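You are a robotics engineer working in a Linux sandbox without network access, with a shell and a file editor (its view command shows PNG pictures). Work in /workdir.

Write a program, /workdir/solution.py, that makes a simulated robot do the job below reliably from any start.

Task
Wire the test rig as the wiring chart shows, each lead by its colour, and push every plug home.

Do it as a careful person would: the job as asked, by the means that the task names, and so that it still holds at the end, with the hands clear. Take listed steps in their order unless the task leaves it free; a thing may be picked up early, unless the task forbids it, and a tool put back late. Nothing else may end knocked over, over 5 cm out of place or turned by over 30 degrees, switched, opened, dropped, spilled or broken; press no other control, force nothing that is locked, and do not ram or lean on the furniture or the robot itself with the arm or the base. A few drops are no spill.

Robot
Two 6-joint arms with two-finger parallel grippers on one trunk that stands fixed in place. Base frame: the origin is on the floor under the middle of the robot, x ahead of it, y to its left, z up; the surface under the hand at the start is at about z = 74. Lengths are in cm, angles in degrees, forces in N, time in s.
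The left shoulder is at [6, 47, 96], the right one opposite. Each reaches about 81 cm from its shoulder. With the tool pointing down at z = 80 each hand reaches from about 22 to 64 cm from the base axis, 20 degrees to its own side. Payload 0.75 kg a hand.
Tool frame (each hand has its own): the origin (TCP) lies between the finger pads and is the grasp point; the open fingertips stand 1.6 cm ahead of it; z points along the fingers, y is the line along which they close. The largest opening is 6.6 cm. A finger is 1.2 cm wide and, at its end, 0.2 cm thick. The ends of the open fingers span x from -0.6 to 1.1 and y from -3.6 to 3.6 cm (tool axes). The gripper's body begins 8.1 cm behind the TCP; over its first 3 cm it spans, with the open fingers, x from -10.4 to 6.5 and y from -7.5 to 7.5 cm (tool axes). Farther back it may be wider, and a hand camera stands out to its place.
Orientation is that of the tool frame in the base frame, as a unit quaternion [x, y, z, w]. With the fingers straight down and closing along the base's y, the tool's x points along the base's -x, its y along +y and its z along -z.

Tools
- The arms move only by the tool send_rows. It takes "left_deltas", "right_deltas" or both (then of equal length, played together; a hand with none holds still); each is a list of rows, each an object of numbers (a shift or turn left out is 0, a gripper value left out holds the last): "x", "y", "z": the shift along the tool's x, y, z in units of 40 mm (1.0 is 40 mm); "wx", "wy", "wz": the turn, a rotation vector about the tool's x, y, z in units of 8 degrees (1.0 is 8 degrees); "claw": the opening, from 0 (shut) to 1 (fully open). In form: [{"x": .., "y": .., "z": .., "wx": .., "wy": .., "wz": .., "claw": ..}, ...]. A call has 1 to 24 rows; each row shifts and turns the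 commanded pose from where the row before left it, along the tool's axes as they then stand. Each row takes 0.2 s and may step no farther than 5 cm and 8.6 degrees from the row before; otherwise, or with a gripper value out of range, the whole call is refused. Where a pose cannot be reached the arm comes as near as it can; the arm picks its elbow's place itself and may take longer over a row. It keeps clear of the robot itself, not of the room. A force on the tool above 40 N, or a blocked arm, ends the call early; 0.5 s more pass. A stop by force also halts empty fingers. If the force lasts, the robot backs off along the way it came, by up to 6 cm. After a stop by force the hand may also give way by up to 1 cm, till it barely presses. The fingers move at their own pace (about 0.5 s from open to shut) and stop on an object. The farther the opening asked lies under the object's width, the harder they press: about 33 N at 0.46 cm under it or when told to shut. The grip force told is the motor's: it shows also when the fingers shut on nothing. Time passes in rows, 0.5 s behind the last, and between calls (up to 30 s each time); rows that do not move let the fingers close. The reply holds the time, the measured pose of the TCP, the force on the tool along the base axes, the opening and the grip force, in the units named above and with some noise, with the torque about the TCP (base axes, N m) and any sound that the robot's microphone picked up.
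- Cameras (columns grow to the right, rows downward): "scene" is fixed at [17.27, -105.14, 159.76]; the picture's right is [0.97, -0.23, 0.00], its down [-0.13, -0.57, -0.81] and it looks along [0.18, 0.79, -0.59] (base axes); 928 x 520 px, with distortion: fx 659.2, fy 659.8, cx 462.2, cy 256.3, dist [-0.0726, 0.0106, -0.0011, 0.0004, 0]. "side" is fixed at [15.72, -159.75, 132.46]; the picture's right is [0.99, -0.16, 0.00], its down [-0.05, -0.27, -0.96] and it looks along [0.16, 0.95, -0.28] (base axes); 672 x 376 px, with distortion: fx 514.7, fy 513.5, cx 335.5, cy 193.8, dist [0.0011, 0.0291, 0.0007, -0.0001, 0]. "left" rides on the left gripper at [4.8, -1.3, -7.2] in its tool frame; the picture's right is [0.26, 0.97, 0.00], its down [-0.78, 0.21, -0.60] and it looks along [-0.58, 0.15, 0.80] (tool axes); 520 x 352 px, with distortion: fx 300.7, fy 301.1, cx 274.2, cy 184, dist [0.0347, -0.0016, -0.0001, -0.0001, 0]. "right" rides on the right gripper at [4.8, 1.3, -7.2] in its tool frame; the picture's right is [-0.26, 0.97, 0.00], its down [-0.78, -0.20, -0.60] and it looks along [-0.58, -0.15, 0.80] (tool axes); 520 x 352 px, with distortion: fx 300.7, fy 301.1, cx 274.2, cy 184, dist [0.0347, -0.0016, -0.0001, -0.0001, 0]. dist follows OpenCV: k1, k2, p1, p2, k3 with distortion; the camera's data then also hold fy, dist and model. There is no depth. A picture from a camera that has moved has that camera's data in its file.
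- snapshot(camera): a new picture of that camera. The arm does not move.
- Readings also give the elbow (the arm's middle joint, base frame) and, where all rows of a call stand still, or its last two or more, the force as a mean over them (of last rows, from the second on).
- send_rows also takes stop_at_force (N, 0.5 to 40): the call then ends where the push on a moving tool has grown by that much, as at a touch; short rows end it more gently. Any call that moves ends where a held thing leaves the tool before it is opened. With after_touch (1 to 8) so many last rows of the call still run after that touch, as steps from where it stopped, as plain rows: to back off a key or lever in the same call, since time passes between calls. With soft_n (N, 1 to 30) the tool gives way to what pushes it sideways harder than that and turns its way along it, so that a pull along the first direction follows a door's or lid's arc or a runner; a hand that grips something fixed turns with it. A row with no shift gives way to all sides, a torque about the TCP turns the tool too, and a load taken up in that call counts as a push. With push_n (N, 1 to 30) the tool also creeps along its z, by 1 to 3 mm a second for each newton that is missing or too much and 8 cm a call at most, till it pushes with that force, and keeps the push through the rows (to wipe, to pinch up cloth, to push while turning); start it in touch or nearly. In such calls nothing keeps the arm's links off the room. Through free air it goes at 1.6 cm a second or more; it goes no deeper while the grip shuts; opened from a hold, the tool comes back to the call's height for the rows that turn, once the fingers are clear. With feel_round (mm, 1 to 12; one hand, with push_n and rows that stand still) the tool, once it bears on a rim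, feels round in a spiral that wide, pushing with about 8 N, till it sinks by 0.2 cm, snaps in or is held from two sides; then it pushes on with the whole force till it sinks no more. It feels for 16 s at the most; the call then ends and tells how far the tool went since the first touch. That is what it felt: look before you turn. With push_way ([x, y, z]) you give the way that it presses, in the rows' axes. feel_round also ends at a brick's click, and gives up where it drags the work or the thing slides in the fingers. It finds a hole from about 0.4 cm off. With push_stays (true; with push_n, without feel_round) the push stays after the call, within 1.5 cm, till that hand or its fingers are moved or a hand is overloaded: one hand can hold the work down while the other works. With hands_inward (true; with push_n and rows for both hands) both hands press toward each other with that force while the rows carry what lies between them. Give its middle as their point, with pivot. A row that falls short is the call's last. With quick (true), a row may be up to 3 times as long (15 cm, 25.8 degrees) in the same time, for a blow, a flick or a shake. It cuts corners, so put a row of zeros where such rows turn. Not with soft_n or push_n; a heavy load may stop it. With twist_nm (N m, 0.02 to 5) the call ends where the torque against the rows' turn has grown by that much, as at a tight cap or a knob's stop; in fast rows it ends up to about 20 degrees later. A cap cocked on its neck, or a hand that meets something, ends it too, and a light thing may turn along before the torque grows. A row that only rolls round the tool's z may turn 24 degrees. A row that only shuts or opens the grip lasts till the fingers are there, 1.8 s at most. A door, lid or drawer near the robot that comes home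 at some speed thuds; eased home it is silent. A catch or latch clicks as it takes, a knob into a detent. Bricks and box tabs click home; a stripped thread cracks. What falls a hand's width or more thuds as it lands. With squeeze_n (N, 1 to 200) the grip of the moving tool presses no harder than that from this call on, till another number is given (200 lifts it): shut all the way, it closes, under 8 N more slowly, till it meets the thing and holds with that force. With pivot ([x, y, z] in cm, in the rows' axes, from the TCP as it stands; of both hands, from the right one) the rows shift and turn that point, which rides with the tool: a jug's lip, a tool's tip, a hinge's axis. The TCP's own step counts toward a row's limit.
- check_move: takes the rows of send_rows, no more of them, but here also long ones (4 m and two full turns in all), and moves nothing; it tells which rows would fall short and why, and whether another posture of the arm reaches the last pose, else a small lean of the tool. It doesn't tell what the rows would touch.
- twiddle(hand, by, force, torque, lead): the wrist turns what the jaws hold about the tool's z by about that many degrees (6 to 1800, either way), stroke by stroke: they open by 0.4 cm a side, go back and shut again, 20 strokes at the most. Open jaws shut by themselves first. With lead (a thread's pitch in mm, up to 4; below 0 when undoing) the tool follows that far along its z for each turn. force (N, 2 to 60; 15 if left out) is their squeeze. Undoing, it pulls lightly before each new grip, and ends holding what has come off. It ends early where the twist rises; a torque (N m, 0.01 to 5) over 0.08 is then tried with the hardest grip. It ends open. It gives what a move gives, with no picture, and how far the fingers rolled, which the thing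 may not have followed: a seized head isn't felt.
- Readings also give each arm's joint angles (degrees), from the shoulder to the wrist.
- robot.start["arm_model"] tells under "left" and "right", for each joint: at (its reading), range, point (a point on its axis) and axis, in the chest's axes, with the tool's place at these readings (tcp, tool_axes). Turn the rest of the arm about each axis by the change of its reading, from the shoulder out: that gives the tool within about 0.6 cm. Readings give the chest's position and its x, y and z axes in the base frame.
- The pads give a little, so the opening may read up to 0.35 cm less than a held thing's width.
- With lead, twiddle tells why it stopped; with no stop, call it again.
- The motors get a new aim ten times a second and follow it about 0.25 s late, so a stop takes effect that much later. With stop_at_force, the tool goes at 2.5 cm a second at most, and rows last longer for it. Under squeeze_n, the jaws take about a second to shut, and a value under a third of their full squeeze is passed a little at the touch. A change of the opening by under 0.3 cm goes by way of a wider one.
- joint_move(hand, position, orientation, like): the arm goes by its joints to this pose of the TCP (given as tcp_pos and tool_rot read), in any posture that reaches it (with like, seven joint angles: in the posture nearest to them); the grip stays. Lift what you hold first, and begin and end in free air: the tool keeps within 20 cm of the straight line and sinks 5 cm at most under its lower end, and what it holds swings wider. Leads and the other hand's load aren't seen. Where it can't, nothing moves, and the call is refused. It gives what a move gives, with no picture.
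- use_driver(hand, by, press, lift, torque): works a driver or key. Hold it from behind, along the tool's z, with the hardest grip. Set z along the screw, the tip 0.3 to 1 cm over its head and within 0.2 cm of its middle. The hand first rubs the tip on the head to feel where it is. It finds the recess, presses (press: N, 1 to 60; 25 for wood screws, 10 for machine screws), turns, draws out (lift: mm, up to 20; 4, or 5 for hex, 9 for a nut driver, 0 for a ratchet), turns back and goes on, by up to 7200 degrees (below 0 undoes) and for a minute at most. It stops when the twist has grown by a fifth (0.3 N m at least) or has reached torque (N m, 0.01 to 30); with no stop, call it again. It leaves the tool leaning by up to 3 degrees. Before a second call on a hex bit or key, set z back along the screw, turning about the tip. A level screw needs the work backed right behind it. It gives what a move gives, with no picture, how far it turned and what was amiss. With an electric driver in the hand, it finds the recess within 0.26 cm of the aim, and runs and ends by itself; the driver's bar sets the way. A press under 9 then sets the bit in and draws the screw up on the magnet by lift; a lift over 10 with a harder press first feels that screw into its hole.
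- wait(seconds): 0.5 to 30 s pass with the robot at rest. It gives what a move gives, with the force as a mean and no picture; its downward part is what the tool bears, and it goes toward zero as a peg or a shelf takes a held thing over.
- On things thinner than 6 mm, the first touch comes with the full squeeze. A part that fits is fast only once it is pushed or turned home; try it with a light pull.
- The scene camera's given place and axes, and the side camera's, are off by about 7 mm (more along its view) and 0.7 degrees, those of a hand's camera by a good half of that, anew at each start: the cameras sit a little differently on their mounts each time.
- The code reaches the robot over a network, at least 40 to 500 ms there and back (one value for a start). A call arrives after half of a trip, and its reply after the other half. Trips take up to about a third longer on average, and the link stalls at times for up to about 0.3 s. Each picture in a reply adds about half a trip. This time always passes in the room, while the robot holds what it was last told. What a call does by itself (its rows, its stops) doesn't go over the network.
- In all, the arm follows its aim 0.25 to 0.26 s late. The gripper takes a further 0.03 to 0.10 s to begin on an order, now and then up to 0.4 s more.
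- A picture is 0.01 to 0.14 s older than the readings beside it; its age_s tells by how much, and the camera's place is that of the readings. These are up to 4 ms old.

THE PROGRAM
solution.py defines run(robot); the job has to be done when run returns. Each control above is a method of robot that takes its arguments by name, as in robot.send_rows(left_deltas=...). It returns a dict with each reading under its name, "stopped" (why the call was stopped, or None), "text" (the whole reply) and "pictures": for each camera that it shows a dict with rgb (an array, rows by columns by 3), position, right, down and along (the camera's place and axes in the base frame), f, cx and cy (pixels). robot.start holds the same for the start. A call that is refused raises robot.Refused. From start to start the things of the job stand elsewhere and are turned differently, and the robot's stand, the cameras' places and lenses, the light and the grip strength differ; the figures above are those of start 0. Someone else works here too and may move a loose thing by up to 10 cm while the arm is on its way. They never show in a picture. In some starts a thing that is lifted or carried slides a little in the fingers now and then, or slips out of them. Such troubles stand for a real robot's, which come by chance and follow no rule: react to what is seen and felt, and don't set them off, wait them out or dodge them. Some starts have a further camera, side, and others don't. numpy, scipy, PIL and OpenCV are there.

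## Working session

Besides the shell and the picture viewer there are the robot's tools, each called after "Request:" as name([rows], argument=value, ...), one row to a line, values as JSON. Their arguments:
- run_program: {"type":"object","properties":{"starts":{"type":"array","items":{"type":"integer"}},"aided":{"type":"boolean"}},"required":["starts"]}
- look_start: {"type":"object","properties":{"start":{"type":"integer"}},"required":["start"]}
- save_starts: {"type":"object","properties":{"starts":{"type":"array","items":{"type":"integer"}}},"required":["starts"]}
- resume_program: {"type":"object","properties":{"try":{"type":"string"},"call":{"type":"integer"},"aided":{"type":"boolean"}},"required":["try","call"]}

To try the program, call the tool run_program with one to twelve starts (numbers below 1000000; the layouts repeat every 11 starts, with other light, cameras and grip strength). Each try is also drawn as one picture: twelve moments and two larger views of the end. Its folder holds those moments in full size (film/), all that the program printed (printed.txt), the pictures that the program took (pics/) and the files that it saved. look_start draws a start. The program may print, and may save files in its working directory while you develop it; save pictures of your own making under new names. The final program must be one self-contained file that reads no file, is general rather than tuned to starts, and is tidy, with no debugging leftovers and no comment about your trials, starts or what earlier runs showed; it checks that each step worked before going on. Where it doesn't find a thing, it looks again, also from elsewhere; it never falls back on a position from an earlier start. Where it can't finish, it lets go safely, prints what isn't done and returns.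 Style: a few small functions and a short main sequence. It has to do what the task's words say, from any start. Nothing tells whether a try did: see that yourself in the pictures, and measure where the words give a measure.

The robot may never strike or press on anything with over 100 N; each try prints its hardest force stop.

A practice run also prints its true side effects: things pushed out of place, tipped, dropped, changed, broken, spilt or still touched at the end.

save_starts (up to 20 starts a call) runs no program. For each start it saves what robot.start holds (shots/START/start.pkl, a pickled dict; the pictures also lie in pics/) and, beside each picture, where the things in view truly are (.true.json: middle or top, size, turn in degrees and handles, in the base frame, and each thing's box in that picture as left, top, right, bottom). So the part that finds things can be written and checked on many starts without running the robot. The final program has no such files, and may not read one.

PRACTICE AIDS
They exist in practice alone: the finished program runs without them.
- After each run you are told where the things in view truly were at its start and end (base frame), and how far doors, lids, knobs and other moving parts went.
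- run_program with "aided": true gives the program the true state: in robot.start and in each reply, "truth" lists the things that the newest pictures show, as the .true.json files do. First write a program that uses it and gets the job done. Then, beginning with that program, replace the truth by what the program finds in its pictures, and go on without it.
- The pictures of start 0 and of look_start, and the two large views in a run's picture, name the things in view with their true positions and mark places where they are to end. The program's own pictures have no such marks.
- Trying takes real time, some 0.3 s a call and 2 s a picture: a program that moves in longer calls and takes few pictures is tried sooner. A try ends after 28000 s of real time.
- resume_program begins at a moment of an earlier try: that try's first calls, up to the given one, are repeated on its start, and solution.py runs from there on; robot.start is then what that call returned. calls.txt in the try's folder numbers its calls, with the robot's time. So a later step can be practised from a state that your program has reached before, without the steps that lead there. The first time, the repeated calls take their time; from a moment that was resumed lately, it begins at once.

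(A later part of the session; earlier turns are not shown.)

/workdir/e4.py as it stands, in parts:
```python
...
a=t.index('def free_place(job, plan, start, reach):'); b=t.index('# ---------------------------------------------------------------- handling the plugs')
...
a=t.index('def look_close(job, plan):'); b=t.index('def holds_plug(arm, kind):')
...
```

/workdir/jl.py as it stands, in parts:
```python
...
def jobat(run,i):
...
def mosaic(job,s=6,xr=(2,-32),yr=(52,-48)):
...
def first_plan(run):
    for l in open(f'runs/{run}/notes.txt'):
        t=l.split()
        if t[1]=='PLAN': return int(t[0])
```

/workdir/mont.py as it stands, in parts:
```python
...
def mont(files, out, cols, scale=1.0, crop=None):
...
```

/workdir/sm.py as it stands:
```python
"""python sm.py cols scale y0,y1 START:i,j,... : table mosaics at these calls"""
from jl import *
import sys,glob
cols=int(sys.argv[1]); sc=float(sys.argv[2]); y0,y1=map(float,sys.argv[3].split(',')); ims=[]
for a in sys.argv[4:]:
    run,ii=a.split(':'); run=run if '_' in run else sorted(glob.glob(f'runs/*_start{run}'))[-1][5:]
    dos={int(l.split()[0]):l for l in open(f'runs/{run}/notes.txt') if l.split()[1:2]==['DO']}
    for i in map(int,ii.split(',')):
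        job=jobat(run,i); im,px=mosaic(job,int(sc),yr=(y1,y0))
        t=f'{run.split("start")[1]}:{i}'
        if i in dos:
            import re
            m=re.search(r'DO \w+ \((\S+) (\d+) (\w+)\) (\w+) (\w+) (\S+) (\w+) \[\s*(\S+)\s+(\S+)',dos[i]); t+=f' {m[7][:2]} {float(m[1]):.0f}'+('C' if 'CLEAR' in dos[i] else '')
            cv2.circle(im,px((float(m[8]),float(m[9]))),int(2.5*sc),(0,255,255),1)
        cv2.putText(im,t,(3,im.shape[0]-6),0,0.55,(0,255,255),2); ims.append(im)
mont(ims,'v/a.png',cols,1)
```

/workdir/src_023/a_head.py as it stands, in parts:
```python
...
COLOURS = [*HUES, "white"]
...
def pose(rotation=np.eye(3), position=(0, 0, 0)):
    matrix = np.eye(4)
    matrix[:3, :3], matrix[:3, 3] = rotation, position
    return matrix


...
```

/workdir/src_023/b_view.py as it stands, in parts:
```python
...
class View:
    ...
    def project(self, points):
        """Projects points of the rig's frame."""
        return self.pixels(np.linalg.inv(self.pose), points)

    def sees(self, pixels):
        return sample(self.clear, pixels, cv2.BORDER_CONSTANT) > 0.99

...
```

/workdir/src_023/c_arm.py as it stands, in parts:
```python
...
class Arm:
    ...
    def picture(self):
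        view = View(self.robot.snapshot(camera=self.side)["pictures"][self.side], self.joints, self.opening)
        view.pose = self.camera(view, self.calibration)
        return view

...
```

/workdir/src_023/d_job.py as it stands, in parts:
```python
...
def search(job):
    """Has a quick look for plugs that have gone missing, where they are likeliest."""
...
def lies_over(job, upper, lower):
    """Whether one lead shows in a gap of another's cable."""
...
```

View /workdir/v/a.png

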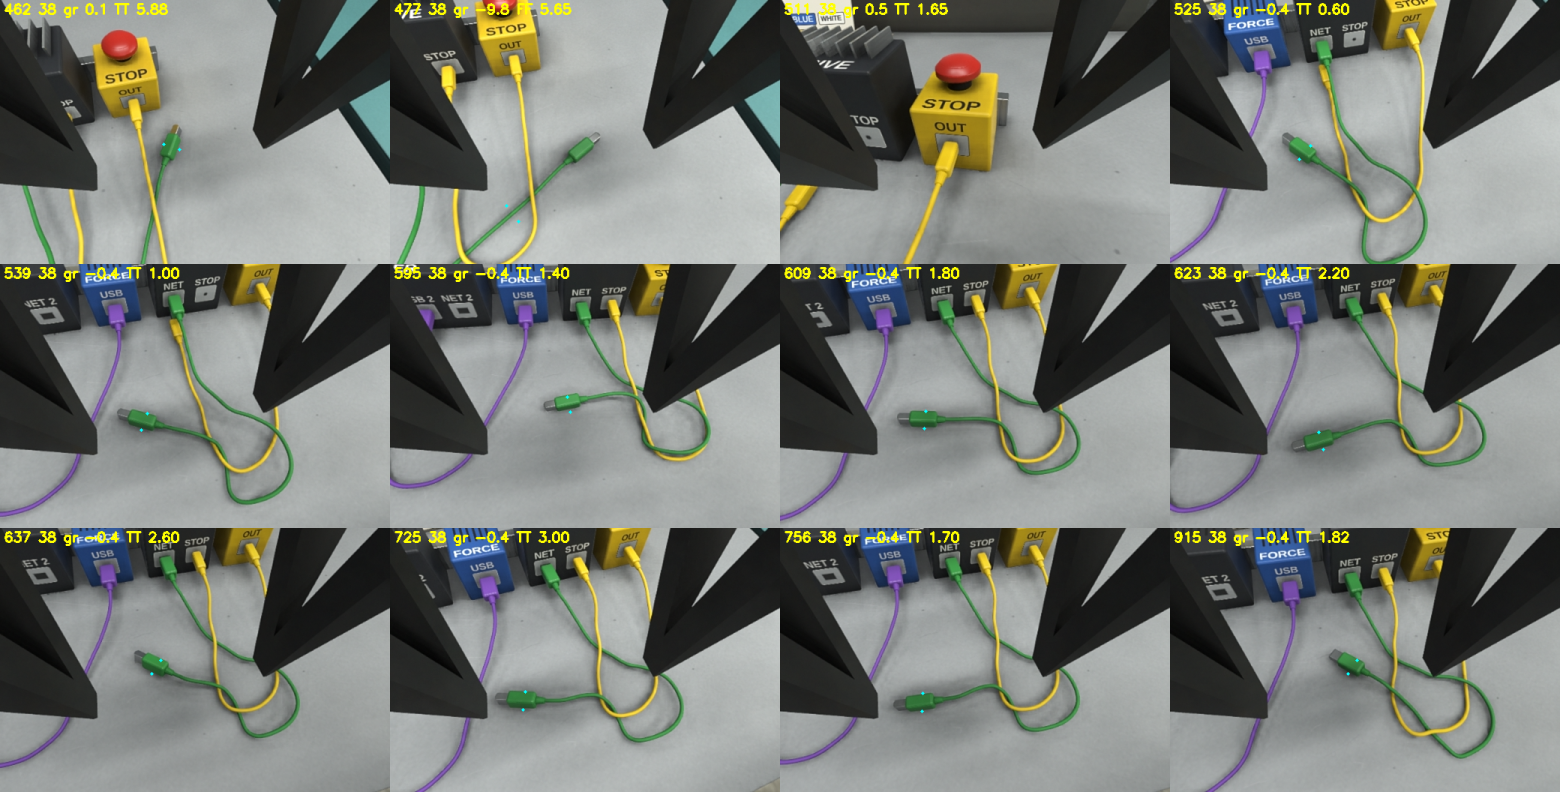

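```bash
cd /workdir; cat > t21.py <<'E'
import glob,re
for run in sorted(glob.glob('runs/02[0-9]_start*')):
    try: L=[l for l in open(run+'/notes.txt')]
    except: continue
    seq={}; col=None
    for l in L:
        w=l.split()
        if len(w)<2: continue
        if w[1]=='DO':
            col=re.search(r'(red|orange|yellow|green|blue|purple|white) \[',l)[1]; m=re.search(r'along=(?:np.float64\()?([-\d.]+)',l) or re.search(r'\(([-\d.]+) (\d+)',l); al=float(m[1])
        if w[1]=='grip' and col in('green','blue','purple','white'): seq.setdefault(col,[]).append(('c' if al<-1.4 else w[2]))
        if w[1]=='ROLL': seq[col][-1]+='R'+(w[3][0] if len(w)>4 and w[3][0]=='-' else '')
        if w[1]=='IN' and col in seq: seq[col][-1]+='+'
    for c,s in seq.items():
        if any('R' in x for x in s): print(run[5:],c,' '.join(s))
E
python t21.py; cat src/b2_plugs.py | sed -n 1,329p
```

```text
020_start1 green 1.49+ 1.28R 1.31R c c 1.50 c c c c

# ---------------------------------------------------------------- colours

def table_points(view):
    """Where each pixel's ray meets the table, roughly; rays that miss it give far points."""
    rows, columns = np.indices(view.clear.shape)
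    lens = view.picture
    rays = np.dstack([(columns - lens["cx"]) / lens["f"], (rows - lens["cy"]) / lens["f"], np.ones(rows.shape)])
    rays = rays @ view.pose[:3, :3].T
    return view.pose[:3, 3] - rays * view.pose[2, 3] / np.minimum(rays[..., 2:], -1e-3)


def hue_maps(balanced):
    """How much each pixel of a white-balanced image looks like each hue (0 to 1), and how vivid it is."""
    hue = cv2.cvtColor(balanced.astype(np.float32), cv2.COLOR_RGB2HSV)[..., 0]
    vivid = np.ptp(balanced, axis=2) / (balanced.max(2) + 0.15)
    maps = {}
    for colour, centre in HUES.items():
        off = abs((hue - centre + 180) % 360 - 180)
        width = 13 if centre < 90 else 26
        maps[colour] = np.clip(vivid / 0.5, 0, 1) * np.clip((width - off) / 5 + 0.5, 0, 1)
    return maps, vivid


def stands_out(grey, width, ratio):
    """Where something narrower than so many pixels is brighter than both its sides by this ratio (0 to 1)."""
    ground = cv2.morphologyEx(grey, cv2.MORPH_OPEN, np.ones((int(width) | 1,) * 2, np.uint8))
    return np.clip((grey / (ground + 1) - ratio) / 0.12, 0, 1)


def colour_maps(view):
    """For each lead's colour, how much each pixel looks like it (0 to 1)."""
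    floor = table_points(view)
    rgb, grey = view.rgb, view.rgb.mean(2)
    plain = (floor[..., 0] < -0.5) & (floor[..., 0] > -32) & (view.clear > 0)
    plain &= (np.ptp(rgb, axis=2) < 0.3 * grey) & (grey > 60)
    table = np.median(rgb[plain], axis=0) if plain.sum() > 500 else np.full(3, 150.0)
    maps, vivid = hue_maps(rgb / table)
    small = cv2.resize(np.where(plain, grey, table.mean()).astype(np.uint8), None, fx=0.25, fy=0.25)
    around = cv2.resize(cv2.medianBlur(small, 25), grey.shape[::-1]).astype(np.float32)
    bright = np.clip((grey - around) / np.minimum(0.3 * around, 0.8 * (256 - around)), 0, 1)
    maps["white"] = bright * np.clip((0.25 - vivid) / 0.08, 0, 1)
    crisp = np.maximum(stands_out(grey, 300 / view.pose[2, 3], 1.06), stands_out(grey, 700 / view.pose[2, 3], 1.22))
    maps["surely white"] = np.minimum(maps["white"], crisp)
    return {colour: values.astype(np.float32) for colour, values in maps.items()}


# ---------------------------------------------------------------- the chart

CHART_PITCH, CHART_RIM, CHART_GAP, CHART_BLOCK, CHART_SCALE = 2.23, 0.5, 0.2, 6.55, 4


def chart_pattern():
    """A picture of the chart's row of devices, and the column of each socket's plug symbol in it."""
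    card, strips, columns = (215, 210, 200), [], []
    for *_, colour, kinds in DEVICES:
        strips.append(np.tile(card, (round(100 * CHART_GAP), 1)))
        left = sum(map(len, strips)) / 100 + CHART_RIM
        columns += [left + CHART_PITCH * (i + 0.5) for i in range(len(kinds))]
        strips.append(np.tile(colour, (round(100 * (CHART_PITCH * len(kinds) + 2 * CHART_RIM)), 1)))
    row = np.concatenate(strips + [np.tile(card, (100, 1))]).astype(np.float32)
    pattern = np.tile(row, (round(CHART_SCALE * CHART_BLOCK) + 4, 1, 1))
    pattern[:2] = pattern[-2:] = card
    size = round(CHART_SCALE * len(row) / 100), len(pattern)
    return cv2.resize(pattern, size, interpolation=cv2.INTER_AREA), np.array(columns)


def find_chart(view):
    """The frame of the chart's row of devices: at its upper left corner, with y to the left and z up."""
    pattern, _ = chart_pattern()
    left, up = np.meshgrid(np.arange(38, -38, -1 / CHART_SCALE), np.arange(33, 13, -1 / CHART_SCALE))
    plane = np.dstack([0 * left, left, up])
    image = np.where(view.clear[..., None] > 0, view.rgb, view.rgb.mean((0, 1)))
    best = (0.45, None)
    for distance in np.arange(7, 20):
        for yaw in np.arange(-16, 17, 2):
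            card = shift(distance) @ turn("z", yaw) @ turn("y", 30)
            scores = cv2.matchTemplate(sample(image, view.project(carry(card, plane))), pattern, cv2.TM_CCOEFF_NORMED)
            if scores.max() > best[0]:
                corner = plane[np.unravel_index(scores.argmax(), scores.shape)]
                best = scores.max(), card @ shift(*corner + np.array([0, 0.5, -1.5]) / CHART_SCALE)
    return best[1]


def symbol_colours(view):
    """The colour of each socket's plug symbol on the chart, or None where this view doesn't show it."""
    chart = find_chart(view)
    if chart is None:
        return [None] * len(SOCKETS)
    columns = chart_pattern()[1]
    symbols = view.project(carry(chart, [[(0, -column, dz - CHART_BLOCK) for dz in (-0.4, 0, 0.4)] for column in columns]))
    paper = view.project(carry(chart, [(0, -column - 1.1, -CHART_BLOCK - 1.6) for column in columns]))
    if not view.sees(paper).any():
        return [None] * len(SOCKETS)
    balanced = sample(view.rgb, symbols) / np.median(sample(view.rgb, paper[view.sees(paper)]), axis=0)
    maps, vivid = hue_maps(balanced)
    maps["white"] = (vivid < 0.2) & (balanced.mean(2) > 0.7)
    scores = np.array([maps[colour].mean(1) for colour in COLOURS]).T
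    return [COLOURS[row.argmax()] if row.max() > 0.5 and seen.all() else None
            for row, seen in zip(scores, view.sees(symbols))]


# ---------------------------------------------------------------- the plugs

Plug = namedtuple("Plug", "colour kind pose quality view")


def body_corners(kind, inset=0.0):
    make = MAKES[kind]
    half = np.array([BODY, make.width, make.height]) / 2 - inset
    return half * (np.indices((2, 2, 2)).reshape(3, 8).T * 2 - 1)


def seated(socket, gap=0.0, above=0.0):
    """The pose of a plug that is home in a socket, or so far before and above that."""
    return shift(-BODY / 2 - gap, socket.y, SOCKET_Z + above)


def beside_body(points, eye, kind, margin=0.08):
    """Whether an eye sees these points beside a plug's body, all given in the plug's frame."""
    sight = points[:, None] + np.linspace(-4, 4, 41)[:, None] * unit(eye - points)[:, None]
    return ~(abs(sight) < body_corners(kind).max(0) + margin).all(2).any(1)


def plug_outline(frame, kind):
    """The silhouette of a plug's rounded body and its strain relief, for a pose in the camera's axes."""
    eye = np.linalg.inv(frame)[:3, 3]
    corners = body_corners(kind, ROUNDING)
    in_camera = carry(frame, corners)
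    flat = (in_camera[:, :2] / in_camera[:, 2:]).astype(np.float32)
    hull = corners[cv2.convexHull(flat * 100, returnPoints=False)[:, 0]]
    rows = []
    for start, end in zip(hull, np.roll(hull, -1, 0)):
        out = unit(np.cross(end - start, start - eye))
        out *= np.sign(out @ start)
        count = int(np.linalg.norm(end - start) / 0.2) + 1
        rows += [(point + ROUNDING * out, end - start, out) for point in np.linspace(start, end, count)]
    rows = np.array(rows)
    tail = np.c_[-BODY / 2 - np.linspace(0.2, 2.0, 8), np.zeros((8, 2))]
    from_tail = np.linalg.norm(np.cross(tail - eye, unit(rows[:, :1] - eye)), axis=2).min(1)
    out = unit(np.cross((1, 0, 0), eye))
    relief = np.array([((-BODY / 2 - back, 0, 0) + way * out * (0.42 - 0.15 * back), (1, 0, 0), way * out)
                       for back in np.linspace(0.45, 0.9, 3) * RELIEF for way in (1, -1)])
    rows = np.concatenate([rows[from_tail > 0.5], relief[beside_body(relief[:, 0], eye, kind)]])
    return Outline(*rows.transpose(1, 0, 2), -np.ones((len(rows), 1)), np.ones(len(rows)))


class Tint:
    """A view as it shows one lead's colour; what other leads cover counts as hidden."""

    def __init__(self, view, colour, kind):
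        self.view, self.colour, self.kind = copy(view), colour, kind
        others = np.max([view.maps[other] for other in HUES if other != colour], axis=0)
        self.likeness = view.maps[colour]
        self.view.clear = view.clear * (others < 0.7)
        self.edges = 100 * (np.log(view.rgb.mean(2) + 20) * 2 if colour == "white" else self.likeness)

    def share(self, pixels):
        """How much of the colour these pixels show, along their last axis; hidden ones count as doubtful."""
        seen = self.view.sees(pixels)
        return ((sample(self.likeness, pixels) * seen).sum(-1) + 0.25) / (seen.sum(-1) + 0.5)

    def fit(self, guess, covariance, reach):
        """Refines a plug's pose in the camera's axes."""
        return fit_outline(self.view, self.edges, guess, lambda frame: plug_outline(frame, self.kind), covariance,
                           (reach, reach * 0.6, 3, 2))

    def filled(self, frame):
        """How well the colour fills the body of a plug, given in the camera's axes."""
        return self.share(self.view.pixels(frame, plug_probes(self.kind)[0]))

    def solid(self, frame):
        """The same for close views, where white plugs are too large to stand out from their surroundings."""
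        return 1.0 if self.colour == "white" else self.filled(frame)

    def trailing(self, frame):
        """How well the colour goes on behind a plug, given in the camera's axes."""
        tail = np.array([(-BODY / 2 - back, side, 0) for back in np.linspace(0.3, 1.9, 9) for side in (-0.1, 0.1)])
        return self.share(self.view.pixels(frame, tail[beside_body(tail, np.linalg.inv(frame)[:3, 3], self.kind)]))


def plug_probes(kind):
    """Points on a plug's body, on its tail, off its ends and along each of its sides."""
    make = MAKES[kind]
    side, top = make.width / 2, make.height / 2
    body = [(x, y, top - 0.1) for x in np.linspace(-1.15, 1.15, 6) for y in np.linspace(-1, 1, 3) * (side - 0.22)]
    tail = [(-BODY / 2 - back, 0, -0.05 * back) for back in (0.5, 0.8, 1.1, 1.5, 2.0, 2.5)]
    ends = [(x, y, top) for x in (1.8, 2.3) for y in (-0.4, 0.4)] + [(x, y, 0) for x in (-2.2, -2.7) for y in (-0.7, 0.7)]
    sides = [[(x, y, 0) for x in np.linspace(-1.4, 1.4, 4)] for y in (-side - 0.7, side + 0.7)]
    return [np.array(points) for points in (body, tail, ends, *sides)]


def guess_plugs(tint, spot):
    """Lying poses near a spot that explain a colour well, each with how well it does."""
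    offsets = np.linspace(-1.2, 1.2, 11)
    yaw, x, y = grid(np.arange(0, 360, 8), offsets + spot[0], offsets + spot[1]).T
    turns = Rotation.from_euler("z", yaw[:, None], degrees=True).as_matrix()
    places = np.c_[x, y, np.full(len(x), MAKES[tint.kind].height / 2)]
    pixels = [tint.view.project(probes @ turns.transpose(0, 2, 1) + places[:, None]) for probes in plug_probes(tint.kind)]
    body, tail, ends, *sides = map(tint.share, pixels)
    score = body + 0.5 * tail - 0.6 * ends - 0.5 * np.min(sides, 0) - 0.1 * np.max(sides, 0)
    score += 0.3 * (tint.view.sees(pixels[0]).mean(1) - 1)
    apart = np.linalg.norm(places - places[score.argmax()], axis=1) > 1.1
    return [(pose(turns[best], places[best]), score[best]) for best in (score.argmax(), (score * apart).argmax())]


def thick_spots(tint):
    """Places on the table where a colour is wider than a cable."""
    view, cell = tint.view, 0.125
    eye = view.pose[:3, 3]
    radius = min(1.8 * eye[2], 40)
    x, y = np.meshgrid(np.arange(eye[0] - radius / 2, min(eye[0] + radius, 0), cell),
                       np.arange(eye[1] - radius, eye[1] + radius, cell))
    cells = np.dstack([x, y, np.full(x.shape, 0.65)])
    shown = sample(tint.likeness * view.clear, view.project(cells), cv2.BORDER_CONSTANT) > 0.5
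    shown &= np.hypot(x - eye[0], y - eye[1]) < radius
    mask = cv2.morphologyEx(shown.astype(np.uint8), cv2.MORPH_CLOSE, np.ones((3, 3), np.uint8))
    depth = cv2.distanceTransform(np.pad(mask, 1), cv2.DIST_L2, 5)[1:-1, 1:-1] * cell
    depth, spots = cv2.GaussianBlur(depth, (0, 0), 1.0), []
    while depth.max() > 0.38 and len(spots) < 8:
        spots.append(cells[np.unravel_index(depth.argmax(), depth.shape)])
        depth[np.hypot(x - spots[-1][0], y - spots[-1][1]) < 1.4] = 0
    return spots


def likelihood(tint, fit):
    """How well a fitted plug matches the picture (0 to 1); a side that touches its twin shows no edge."""
    outline = plug_outline(fit.pose, tint.kind)
    shown = tint.view.sees(tint.view.pixels(fit.pose, outline.points))
    merged = sample(tint.likeness, tint.view.pixels(fit.pose, outline.points + 0.25 * outline.outward)) > 0.6
    edges = min(fit.share / (1 - min(0.7 * (merged & shown).sum() / max(shown.sum(), 1), 0.25)), 1)
    return edges * min(shown.mean() / 0.8, 1)


def lying_plug(tint, guess):
    """The pose and quality of a plug that lies about here, turned round if its cable leaves by the other end."""
    view = tint.view
    reach = max(4, 100 / np.linalg.norm(guess[:3, 3] - view.pose[:3, 3]))
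    fit = tint.fit(np.linalg.solve(view.pose, guess), spread((3, 2, 8), (0.4, 0.4, 0.06)), reach)
    ends = fit.pose, fit.pose @ turn("z", 180)
    trailing = [tint.trailing(end) for end in ends]
    if trailing[1] - trailing[0] > np.interp(guess[0, 3], (-7, -4), (0, 0.4)) * guess[0, 0]:
        fit = tint.fit(ends[1], spread((3, 2, 5), (0.3, 0.3, 0.06)), 4)
    return view.pose @ fit.pose, likelihood(tint, fit) * tint.filled(fit.pose) * min(0.5 + np.ptp(trailing), 1)


def shapes(kind):
    """The ways that a kind of plug can lie and look, each with its likelihood."""
    return [(shape, 1.0 if shape == kind else 0.85) for shape in MAKES if shape.startswith(kind)]


def find_plugs(view, colour, kind, least):
    """The plugs of one colour that lie on the table in this view, the clearest first."""
    if view.pose[0, 3] > -1:
        return []
    tint, guesses, fitted, plugs = Tint(view, colour, kind), [], [], []
    scored = [each for spot in thick_spots(tint) for each in guess_plugs(tint, spot)]
    for guess, score in sorted(scored, key=lambda each: -each[1]):
        if score > 0.6 and guess[0, 3] < -0.6 and all(distance(guess, other) > 0.8 for other in guesses):
            guesses.append(guess)
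    for shape, weight in shapes(kind):
        tint = Tint(view, colour, shape)
        for guess in guesses:
            found, quality = lying_plug(tint, shift(z=MAKES[shape].height / 2 - guess[2, 3]) @ guess)
            fitted.append(Plug(colour, kind, found, weight * quality, view))
    for plug in sorted(fitted, key=lambda each: -each.quality):
        if plug.quality > least and not any(overlap(plug, other) for other in plugs):
            plugs.append(plug)
    return plugs


def overlap(plug, other):
    x, y, _ = abs(np.linalg.solve(plug.pose, other.pose)[:3, 3])
    return x < BODY - 0.3 and y < 0.8 * MAKES[plug.kind].width


def plug_in_depth(view, plug):
    """The true pose of a plug that was taken to lie on the table, from a second view; None if that doesn't show it.

    A white plug's edges are faint against the table, so it takes more to overrule the first view.
    """
    sight = plug.view.pose[:3, 3] - plug.pose[:3, 3]
    flat = shift(*plug.pose[:3, 3]) @ turn("z", heading(plug.pose))
    faint = plug.colour == "white"
    best, raised = (0.4, plug.pose if faint and plug.quality > 0.45 else None), 0.6 if faint else 0.8
    for shape, weight in shapes(plug.kind):
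        tint = Tint(view, plug.colour, shape)
        for height, pitch in [(0, 0), *grid(np.arange(0.4, 3.7, 0.5), (0, 20, -20))]:
            guess = np.linalg.solve(view.pose, shift(*sight * height / sight[2]) @ flat @ turn("y", pitch))
            fit = tint.fit(guess, spread((12, 10, 8), 0.25) if height else spread((4, 4, 6), (0.25, 0.25, 0.06)), 7)
            quality = weight * likelihood(tint, fit) * tint.solid(fit.pose) * (raised if height else 1)
            if quality > best[0] and abs(dip(view.pose @ fit.pose)) < 35:
                best = quality, view.pose @ fit.pose
    note("depth", best[0], best[1] is not None and step_between(flat, best[1]) * (57, 57, 57, 1, 1, 1))
    return best[1]


def held_plug(view, plug, expected):
    """The pose in the camera's axes of a plug between the fingers, which may have slid or tipped there."""
    tint = Tint(view, plug.colour, plug.kind)
    best = (0.35, expected)
    for along, up, pitch in [(0, 0, 0), (0.5, 0, 0), (-0.5, 0, 0), (0, -0.4, 0), (0, 0, 15), (0, 0, -15)]:
        guess = expected @ shift(along, 0, up) @ turn("y", pitch)
        fit = tint.fit(guess, spread((1, 4, 1), (0.25, 0.04, 0.15)), 9)
        quality = fit.share * tint.solid(fit.pose) * (0.9 if along or up or pitch else 1)
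        if quality > best[0]:
            best = quality, fit.pose
    note("held", best[0])
    return best[1]


def socket_gap(view, socket, colour):
    """How far a plug stands out of its socket: infinite if it is gone, None if this view doesn't tell."""
    tint, home = Tint(view, colour, socket.kind), np.linalg.solve(view.pose, seated(socket))
    hole = view.project([(0, socket.y + y, SOCKET_Z + z) for y in (-0.1, 0.1) for z in (-0.1, 0.1)])
    sight = unit(np.linalg.inv(home)[:3, 3])
    if not tint.view.sees(hole).all() or home[2, 3] > 27 or sight[0] > -0.25 or sight[2] < 0.25:
        return None
    plate = view.project([(0, socket.y + y, SOCKET_Z + 0.9) for y in (-1.15, 1.15)])
    if tint.share(hole) < 0.3 and sample(view.rgb, hole).mean() < 0.6 * sample(view.rgb, plate).mean():
        return np.inf
    if home[2, 3] > 22 or not view.sees(view.pixels(home, body_corners(socket.kind))).all():
        return None
    fits = [tint.fit(home @ shift(-gap), spread((1.5, 4, 4), (0.3, 0.1, 0.03)), 6) for gap in (0, 0.6)]
    fit = fits[0] if fits[0].agreeing > 0.9 * fits[1].agreeing else fits[1]
    front = carry(view.pose @ fit.pose, (BODY / 2, 0, 0))
    note("seat", socket.name, fit.agreeing, fit.share, tint.filled(fit.pose), front - (0, socket.y, SOCKET_Z), heading(view.pose @ fit.pose), home[2, 3])
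    return -front[0] - 0.08 * (colour == "white") if fit.share > 0.5 and fit.agreeing >= 15 else None
Traceback (most recent call last):
  File "/workdir/t21.py", line 12, in <module>
    if w[1]=='ROLL': seq[col][-1]+='R'+(w[3][0] if len(w)>4 and w[3][0]=='-' else '')
                     ~~~^^^^^
KeyError: 'red'
```

```bash
cd /workdir; sed -i "s/if w\[1\]=='ROLL': seq/if w[1]=='ROLL' and col in seq: seq/" t21.py; python t21.py | cut -c1-260; sed -n 1,60p devrec.py; cat devnote.py
```

```text
020_start1 green 1.49+ 1.28R 1.31R c c 1.50 c c c c
020_start10 purple c 1.69 1.68 1.67 c 1.74 1.76 c 1.69 1.70+ 1.11R 1.12R 1.69 c c 1.70+
020_start10 blue c 1.30R c 1.67 c 1.54 1.50
020_start2 white 1.66 1.69+ 1.67 1.69+ c 1.70 1.68 1.69 1.68 1.71 1.08R 1.70+
020_start2 purple 1.69 1.71 1.82R c 1.71+ 1.68+
020_start4 green 1.51 1.47+ 1.29R 1.49+
020_start5 green 1.49+ c 1.30R c c 1.50+
020_start7 white 1.70 1.70 1.72+ c 1.67 c 1.70 1.67 1.70 1.67+ 1.68+ 1.69 0.44R 1.75 1.72 c 1.70 1.69 1.66+
020_start7 purple 1.72 c 1.68 1.72 1.70 1.91R 1.71+ 1.94R 1.96R 1.98R 1.99R 1.87 1.80 0.85R c 2.00R 1.99R 2.02R 2.01R c c c c c 1.67 1.88R 1.67+ 1.11R 1.99R 1.72 1.69 1.67+ 0.00 0.01 1.11R 0.00 1.08R c c c 1.68+ 1.79 1.70 1.70+ 1.65 1.70+ 1.11R 1.99R 1.08R 1.1
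020_start7 blue 1.49+ 1.48 1.51 1.51+ 1.49 c 1.28R 1.96R 1.97R 1.27R 1.28R 1.42 c 1.34R 1.31R 1.29R 1.50+
022_start22 green 1.48+ c 1.31R c c c 1.48+
022_start23 green 1.52+ 1.29R c c c 1.48+
022_start24 blue 1.48+ c c 1.48+ 1.47 1.29R 1.30R 1.28R 1.30R 1.28R 1.29R 1.27R c c
022_start26 blue 1.29R 1.27R 1.30R c c c c c 1.48 1.48+ 1.48+
022_start26 green 1.46+ c 1.89R 1.98R 1.50+
022_start27 green 1.48+ c c c c c 1.29R c c 1.29R 1.49+ c 1.31R c 1.90R 1.53+
022_start29 purple 1.67+ 1.67 1.69 1.71 1.68+ 1.70 1.71 1.71 1.69+ c c 0.00 c 1.92R 1.67+
022_start30 white 1.69+ 0.01 1.69+ 1.74 1.90R 1.90R 1.70+
022_start30 green 1.50+ 1.34R c c 1.50+
023_start33 green 1.52 1.50 1.47+ c c c 2.00R- 1.52+
023_start38 green 1.51 1.50 1.50+ 1.29R- c 1.33R 1.29R- 1.34R 1.28R- 1.30R 1.31R- 1.33R 1.28R- c 1.30R 1.33R- 1.30R 1.28R- c 1.84R 1.95R- 1.30R 1.31R- 1.90R c 1.50+
023_start40 white 1.67 1.67 1.70+ 1.67 1.73 1.94R- 1.08R 1.10R- 1.07R 1.07R- 1.11R 1.10R- c 1.69 c 1.68+
023_start41 purple 1.71 1.72+ 0.16 1.72 2.02R- 1.72+
023_start41 white 1.67+ 1.71+ 1.99R- 2.01R 2.00R- 1.95R 1.13R- 1.12R 1.09R- 1.10R 1.09R- 1.08R 0.86 1.09R- 1.10R
023_start43 white 1.72 1.70 1.72+ 1.72 2.02 1.73 2.04R c c 1.86R- 1.71+

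# ---- dev recorder
import pickle as _pickle, traceback as _tb
np.set_printoptions(precision=2, suppress=True, linewidth=200)
def _strip(r):
    r = dict(r)
    if r.get("pictures"):
        r["pictures"] = {k: {a: b for a, b in p.items() if a != "rgb"} for k, p in r["pictures"].items()}
    return r
class _Rec:
    def __init__(s, robot):
        s._r = robot; s.start = robot.start; s.Refused = robot.Refused; s.log = [("start", {}, _strip(robot.start))]
    def __getattr__(s, name):
        f = getattr(s._r, name)
        def call(**kw):
            try: r = f(**kw)
            except s.Refused as e:
                s.log.append((name, kw, {"refused": str(e)})); raise
            s.log.append((name, kw, _strip(r))); return r
        return call
_run = run
import builtins as _b
def run(robot):
    global REC
    REC = rec = _Rec(robot)
    try: _run(rec)
    except Exception: print(_tb.format_exc())
    finally: _pickle.dump(rec.log, open("log.pkl", "wb")); _pickle.dump(_VIEWS, open("views.pkl", "wb"))
_VIEWS, _LOOKS = {}, []
def _state(job):
    return dict(done=[s.name for s in job.done],wiring={s.name:c for s,c in job.wiring.items()},setbacks={getattr(k,"name",k):v for k,v in job.setbacks.items()},views=_LOOKS[::-1][:30],
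        plugs=[(p.colour,p.kind,p.pose,p.quality,p.view.picture['index']) for p in job.plugs],parked=[a.side for a in job.parked],
        arms=[dict(calibration=a.calibration,joints=a.joints,reported=a.reported,covariance=a.covariance,opening=a.opening) for a in job.arms])
_glance0, _look0 = Job.glance, Job.look
def _glance(job,arm,*a,**k):
    pic,view=_glance0(job,arm,*a,**k); i=pic.picture['index']=len(REC.log)-1
    _VIEWS[i]=dict(pose=pic.pose,joints=pic.joints,opening=pic.opening,side=arm.side,tic=arm.tool_in_camera(),cal=arm.calibration,file=pic.picture.get('file'),lens={k:v for k,v in pic.picture.items() if k!='rgb'},kind='glance',**_state(job))
    return pic,view
def _look(job,arm,*a,**k):
    v=_look0(job,arm,*a,**k); i=len(REC.log)-1; _LOOKS.append(i); _VIEWS[i].update(_state(job),kind='look'); return v
Job.glance, Job.look = _glance, _look

import time

NOTES=[]
def note(*a,quiet=False):
    def f(x):
        if isinstance(x,(float,np.floating)): return '%.2f'%x
        if isinstance(x,tuple): return '('+' '.join(map(f,x))+')'
        return str(x)
    if not quiet:
        n=len(REC.log)-1 if 'REC' in globals() else 0
        with open('notes.txt','a') as o: print(n,*map(f,a),file=o)
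def extra(r):
    t=' | '.join(l for l in r['text'].split('\n') if not l.startswith(('time_s','left','right','chest','stopped')))
    return t.replace('the left tool went since the first touch','went').replace('the right tool went since the first touch','went')+' | '+str(r['stopped']).split('): ')[-1].split(';')[0]
```

```bash
cd /workdir; cat t9.py; python t9.py 023 33 34 35 36 37 38 39 40 41 42 43 2>&1 | tail -3
```

```text
from jl import *
import sys
ims=[]
for s in map(int,sys.argv[2:]):
    run=f'{sys.argv[1]}_start{s}'; job=jobat(run,first_plan(run)+1)
    im,px=mosaic(job,8,(2,-30),(56,-54))
    cv2.putText(im,f'{s}/{s%11}',(5,40),0,1,(0,0,0),2); ims.append(im)
mont(ims,'v/a.png',2,1)
```

View /workdir/v/a.png

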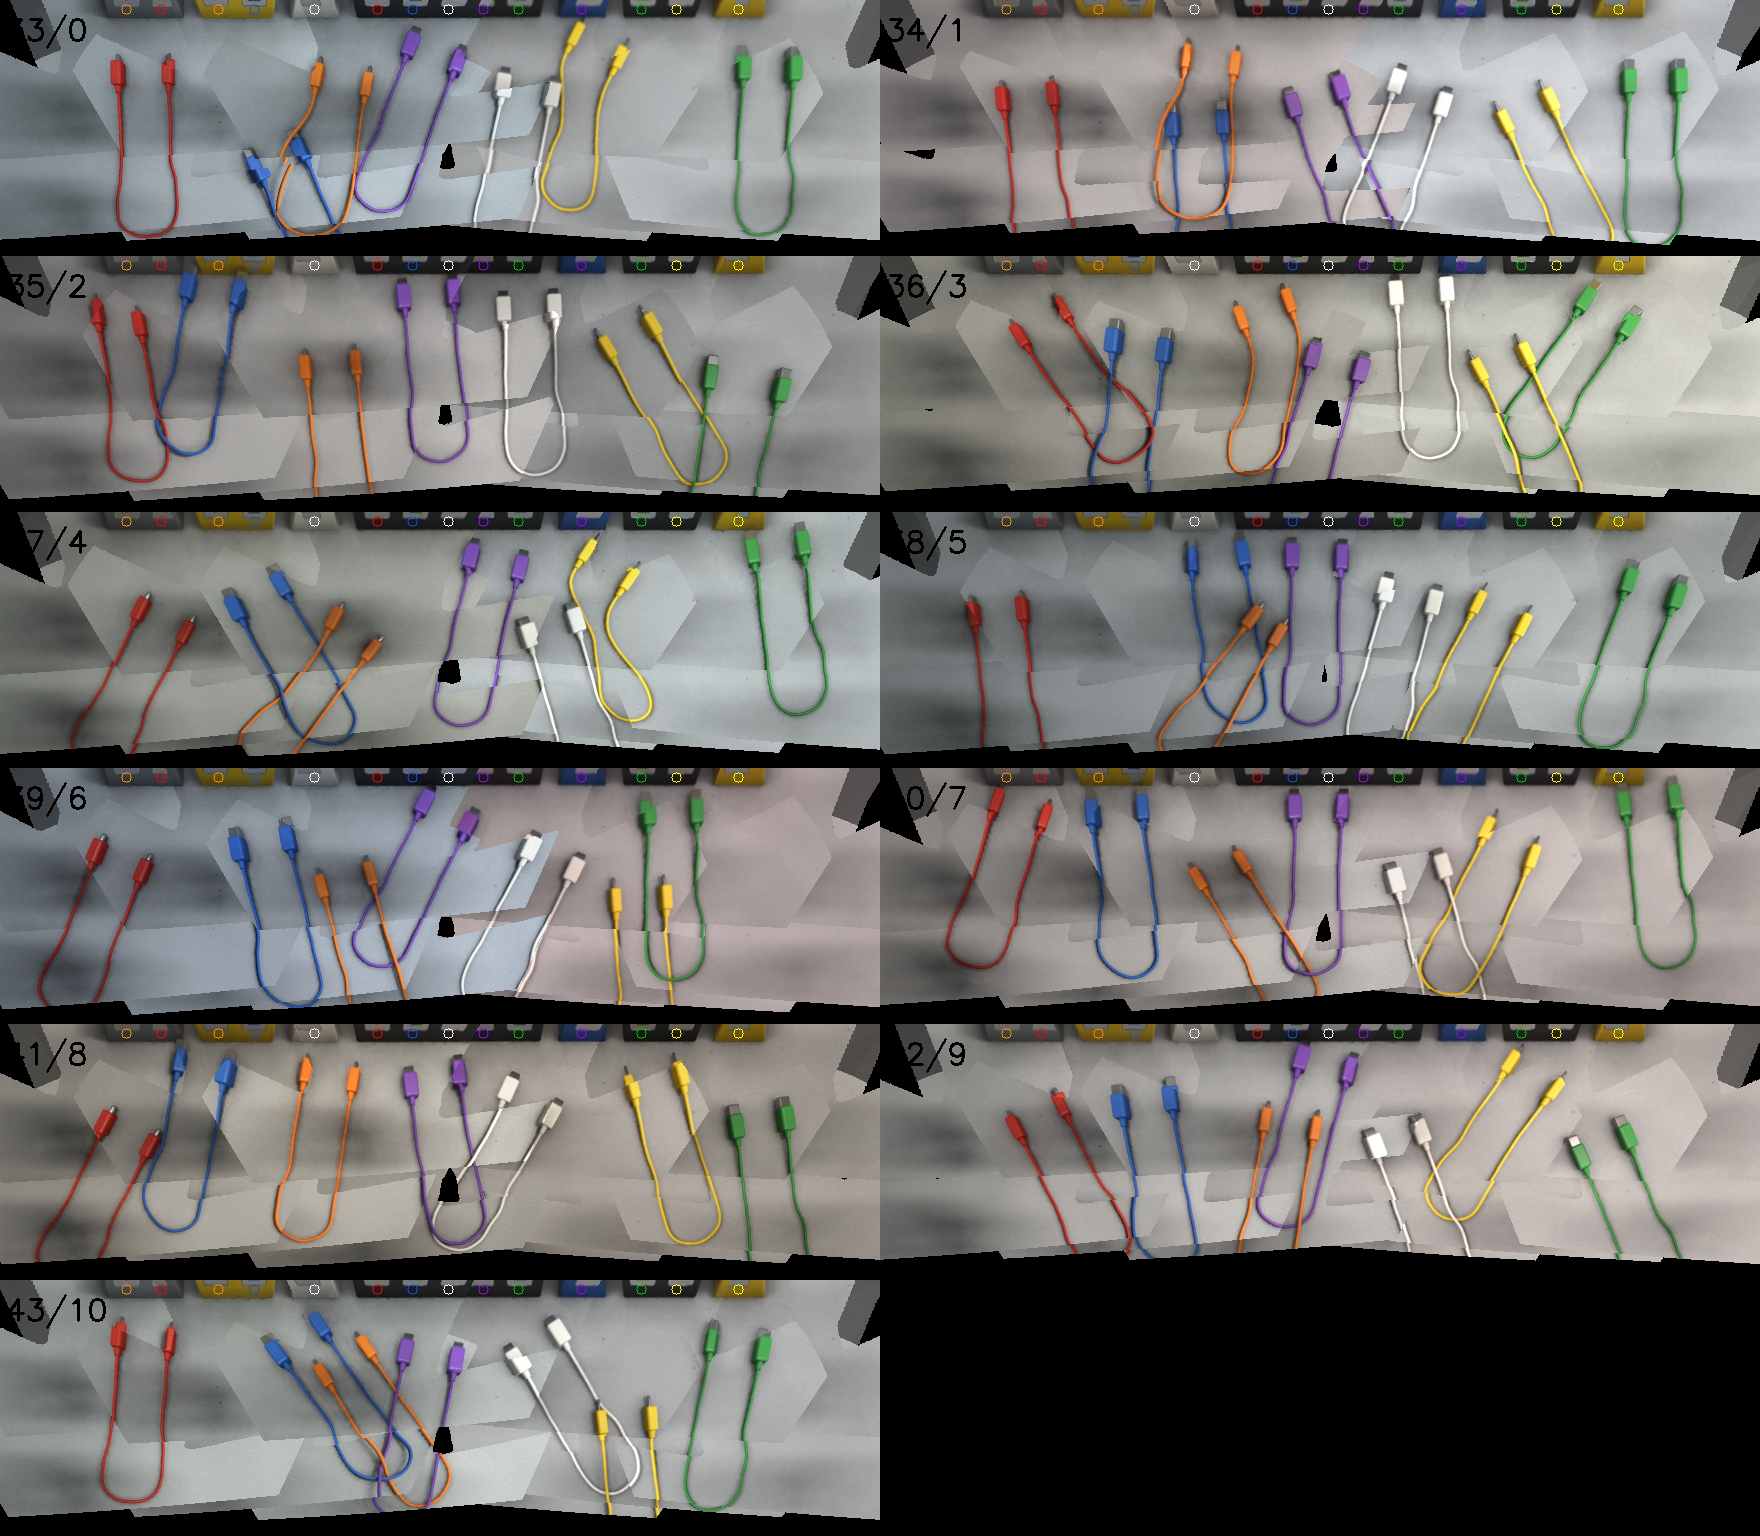

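```bash
cd /workdir
cat > t22.py <<'E'
from jl import *
import sys
ims=[]
for s in map(int,sys.argv[2:]):
    run=f'{sys.argv[1]}_start{s}'; job=jobat(run,first_plan(run)+1)
    rel=[(a,b) for a,b in permutations(COLOURS,2) if lies_over(job,a,b)]
    print(s%11,' '.join(f'{a[:2]}>{b[:2]}' for a,b in rel))
    im,px=mosaic(job,11,(-12,-30),(42,-40))
    cv2.putText(im,f'{s%11}',(5,30),0,1,(0,0,0),2); ims.append(im)
mont(ims,'v/a.png',2,1)
E
python t22.py 023 33 34 35 36 37 38 39 40 41 42 43
```

```text
0 or>bl
1 or>bl wh>pu
2 re>bl gr>ye bl>re
3 ye>gr bl>re
4 or>bl bl>or wh>ye
5 or>bl
6 or>pu
7 or>pu ye>wh pu>or wh>ye
8 wh>pu
9 or>pu wh>ye
10 or>pu ye>wh bl>or pu>or pu>bl
```

View /workdir/v/a.png

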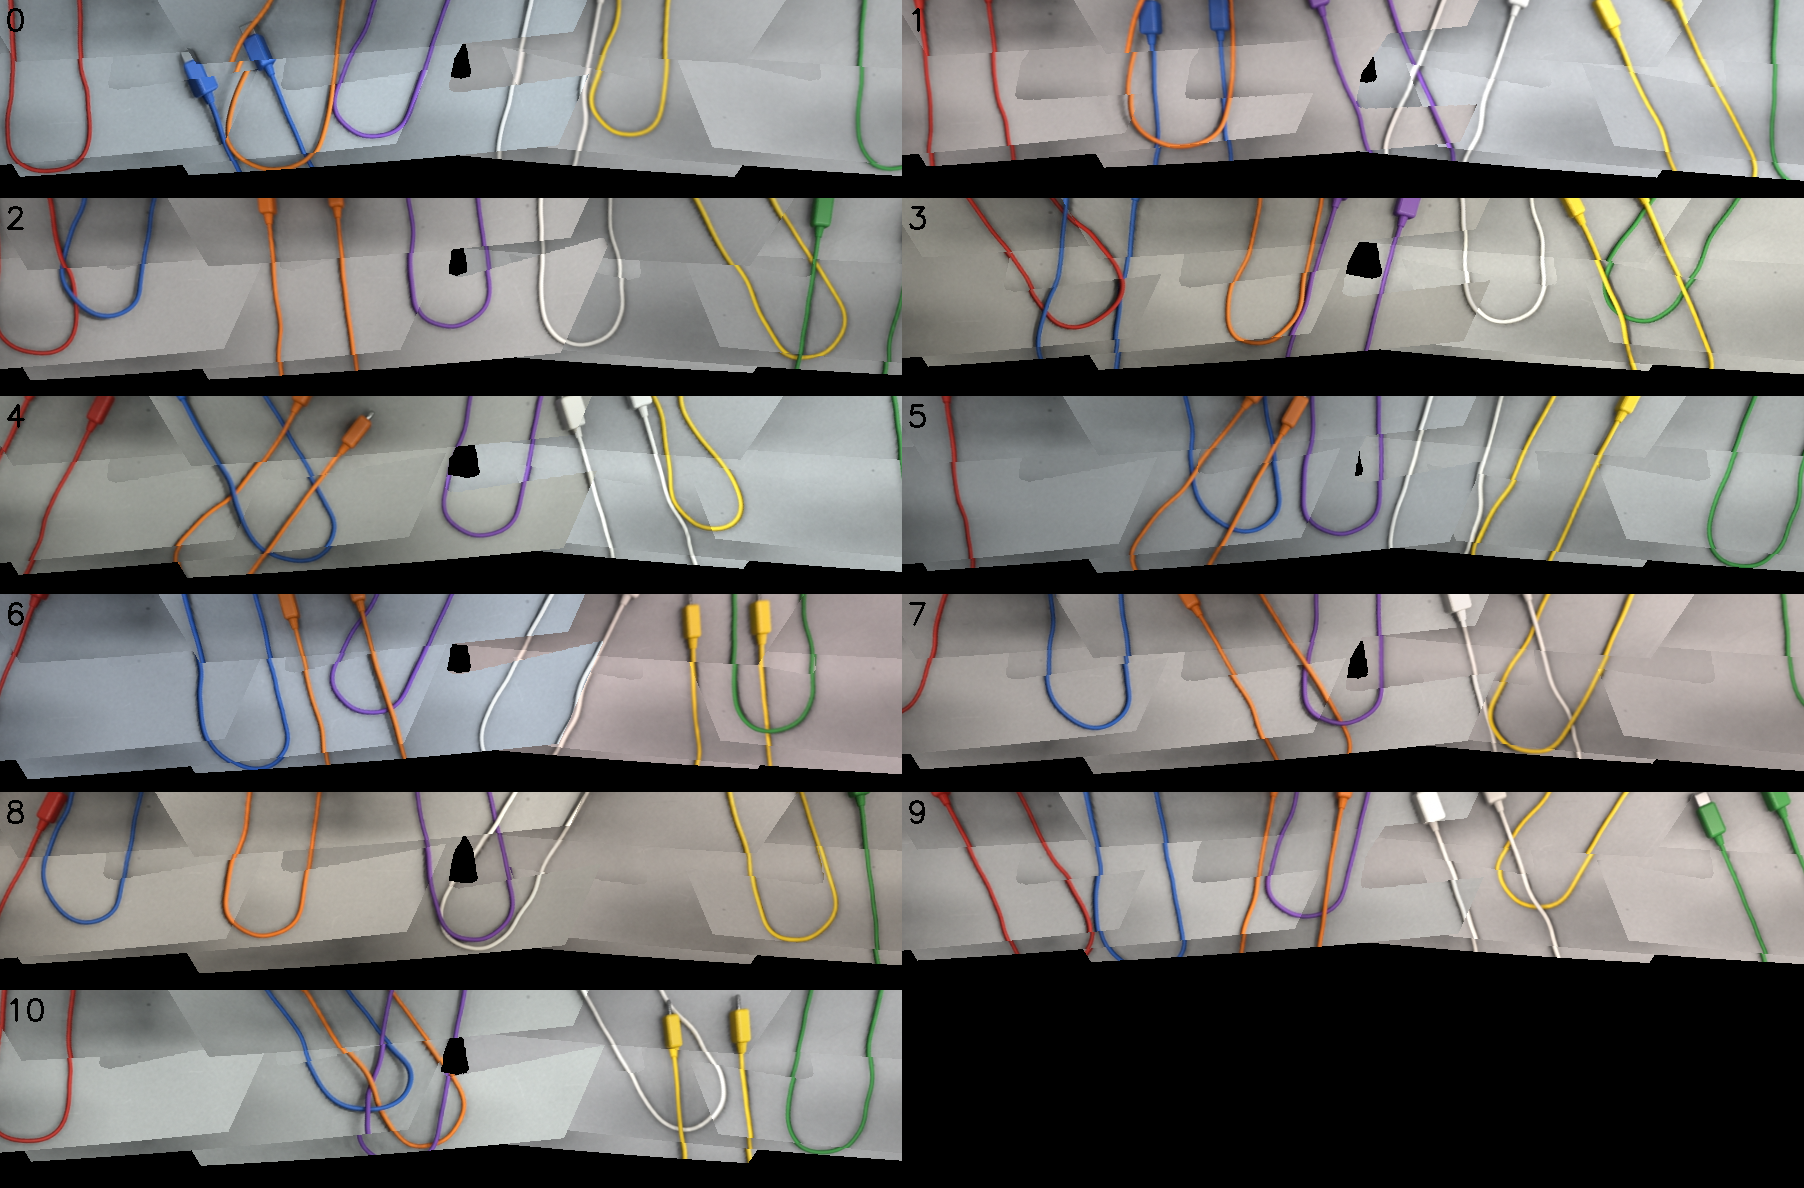

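```bash
cd /workdir; cat > t23.py <<'E'
from jl import *
import sys
ims=[]
for s,(x,y) in [(35,(-20,35)),(35,(-21,-32)),(36,(-20,26)),(36,(-20,-24)),(37,(-21,16)),(38,(-20,12)),(40,(-21,2)),(40,(-21,-15)),(41,(-20,-1)),(43,(-21,4)),(34,(-21,-3)),(33,(-22,16))]:
    run=f'023_start{s}'; job=jobat(run,first_plan(run)+1); S=26
    ys,xs=np.meshgrid(np.arange(y+7.5,y-7.5,-1/S),np.arange(x+8,x-8,-1/S)); P=np.dstack([xs,ys,0.4+0*xs])
    v=max(job.views,key=lambda v:v.sees(v.project(P[::8,::8])).mean()-0.004*np.linalg.norm(v.pose[:3,3]-(x,y,0)))
    px=v.project(P).astype(np.float32); im=cv2.remap(v.picture['rgb'],px[...,0],px[...,1],cv2.INTER_CUBIC)[...,::-1].copy()
    cv2.putText(im,f'{s%11}',(5,30),0,1,(0,0,0),2); ims.append(im)
mont(ims,'v/a.png',4,1)
E
python t23.py
```

```text
(no output)
```

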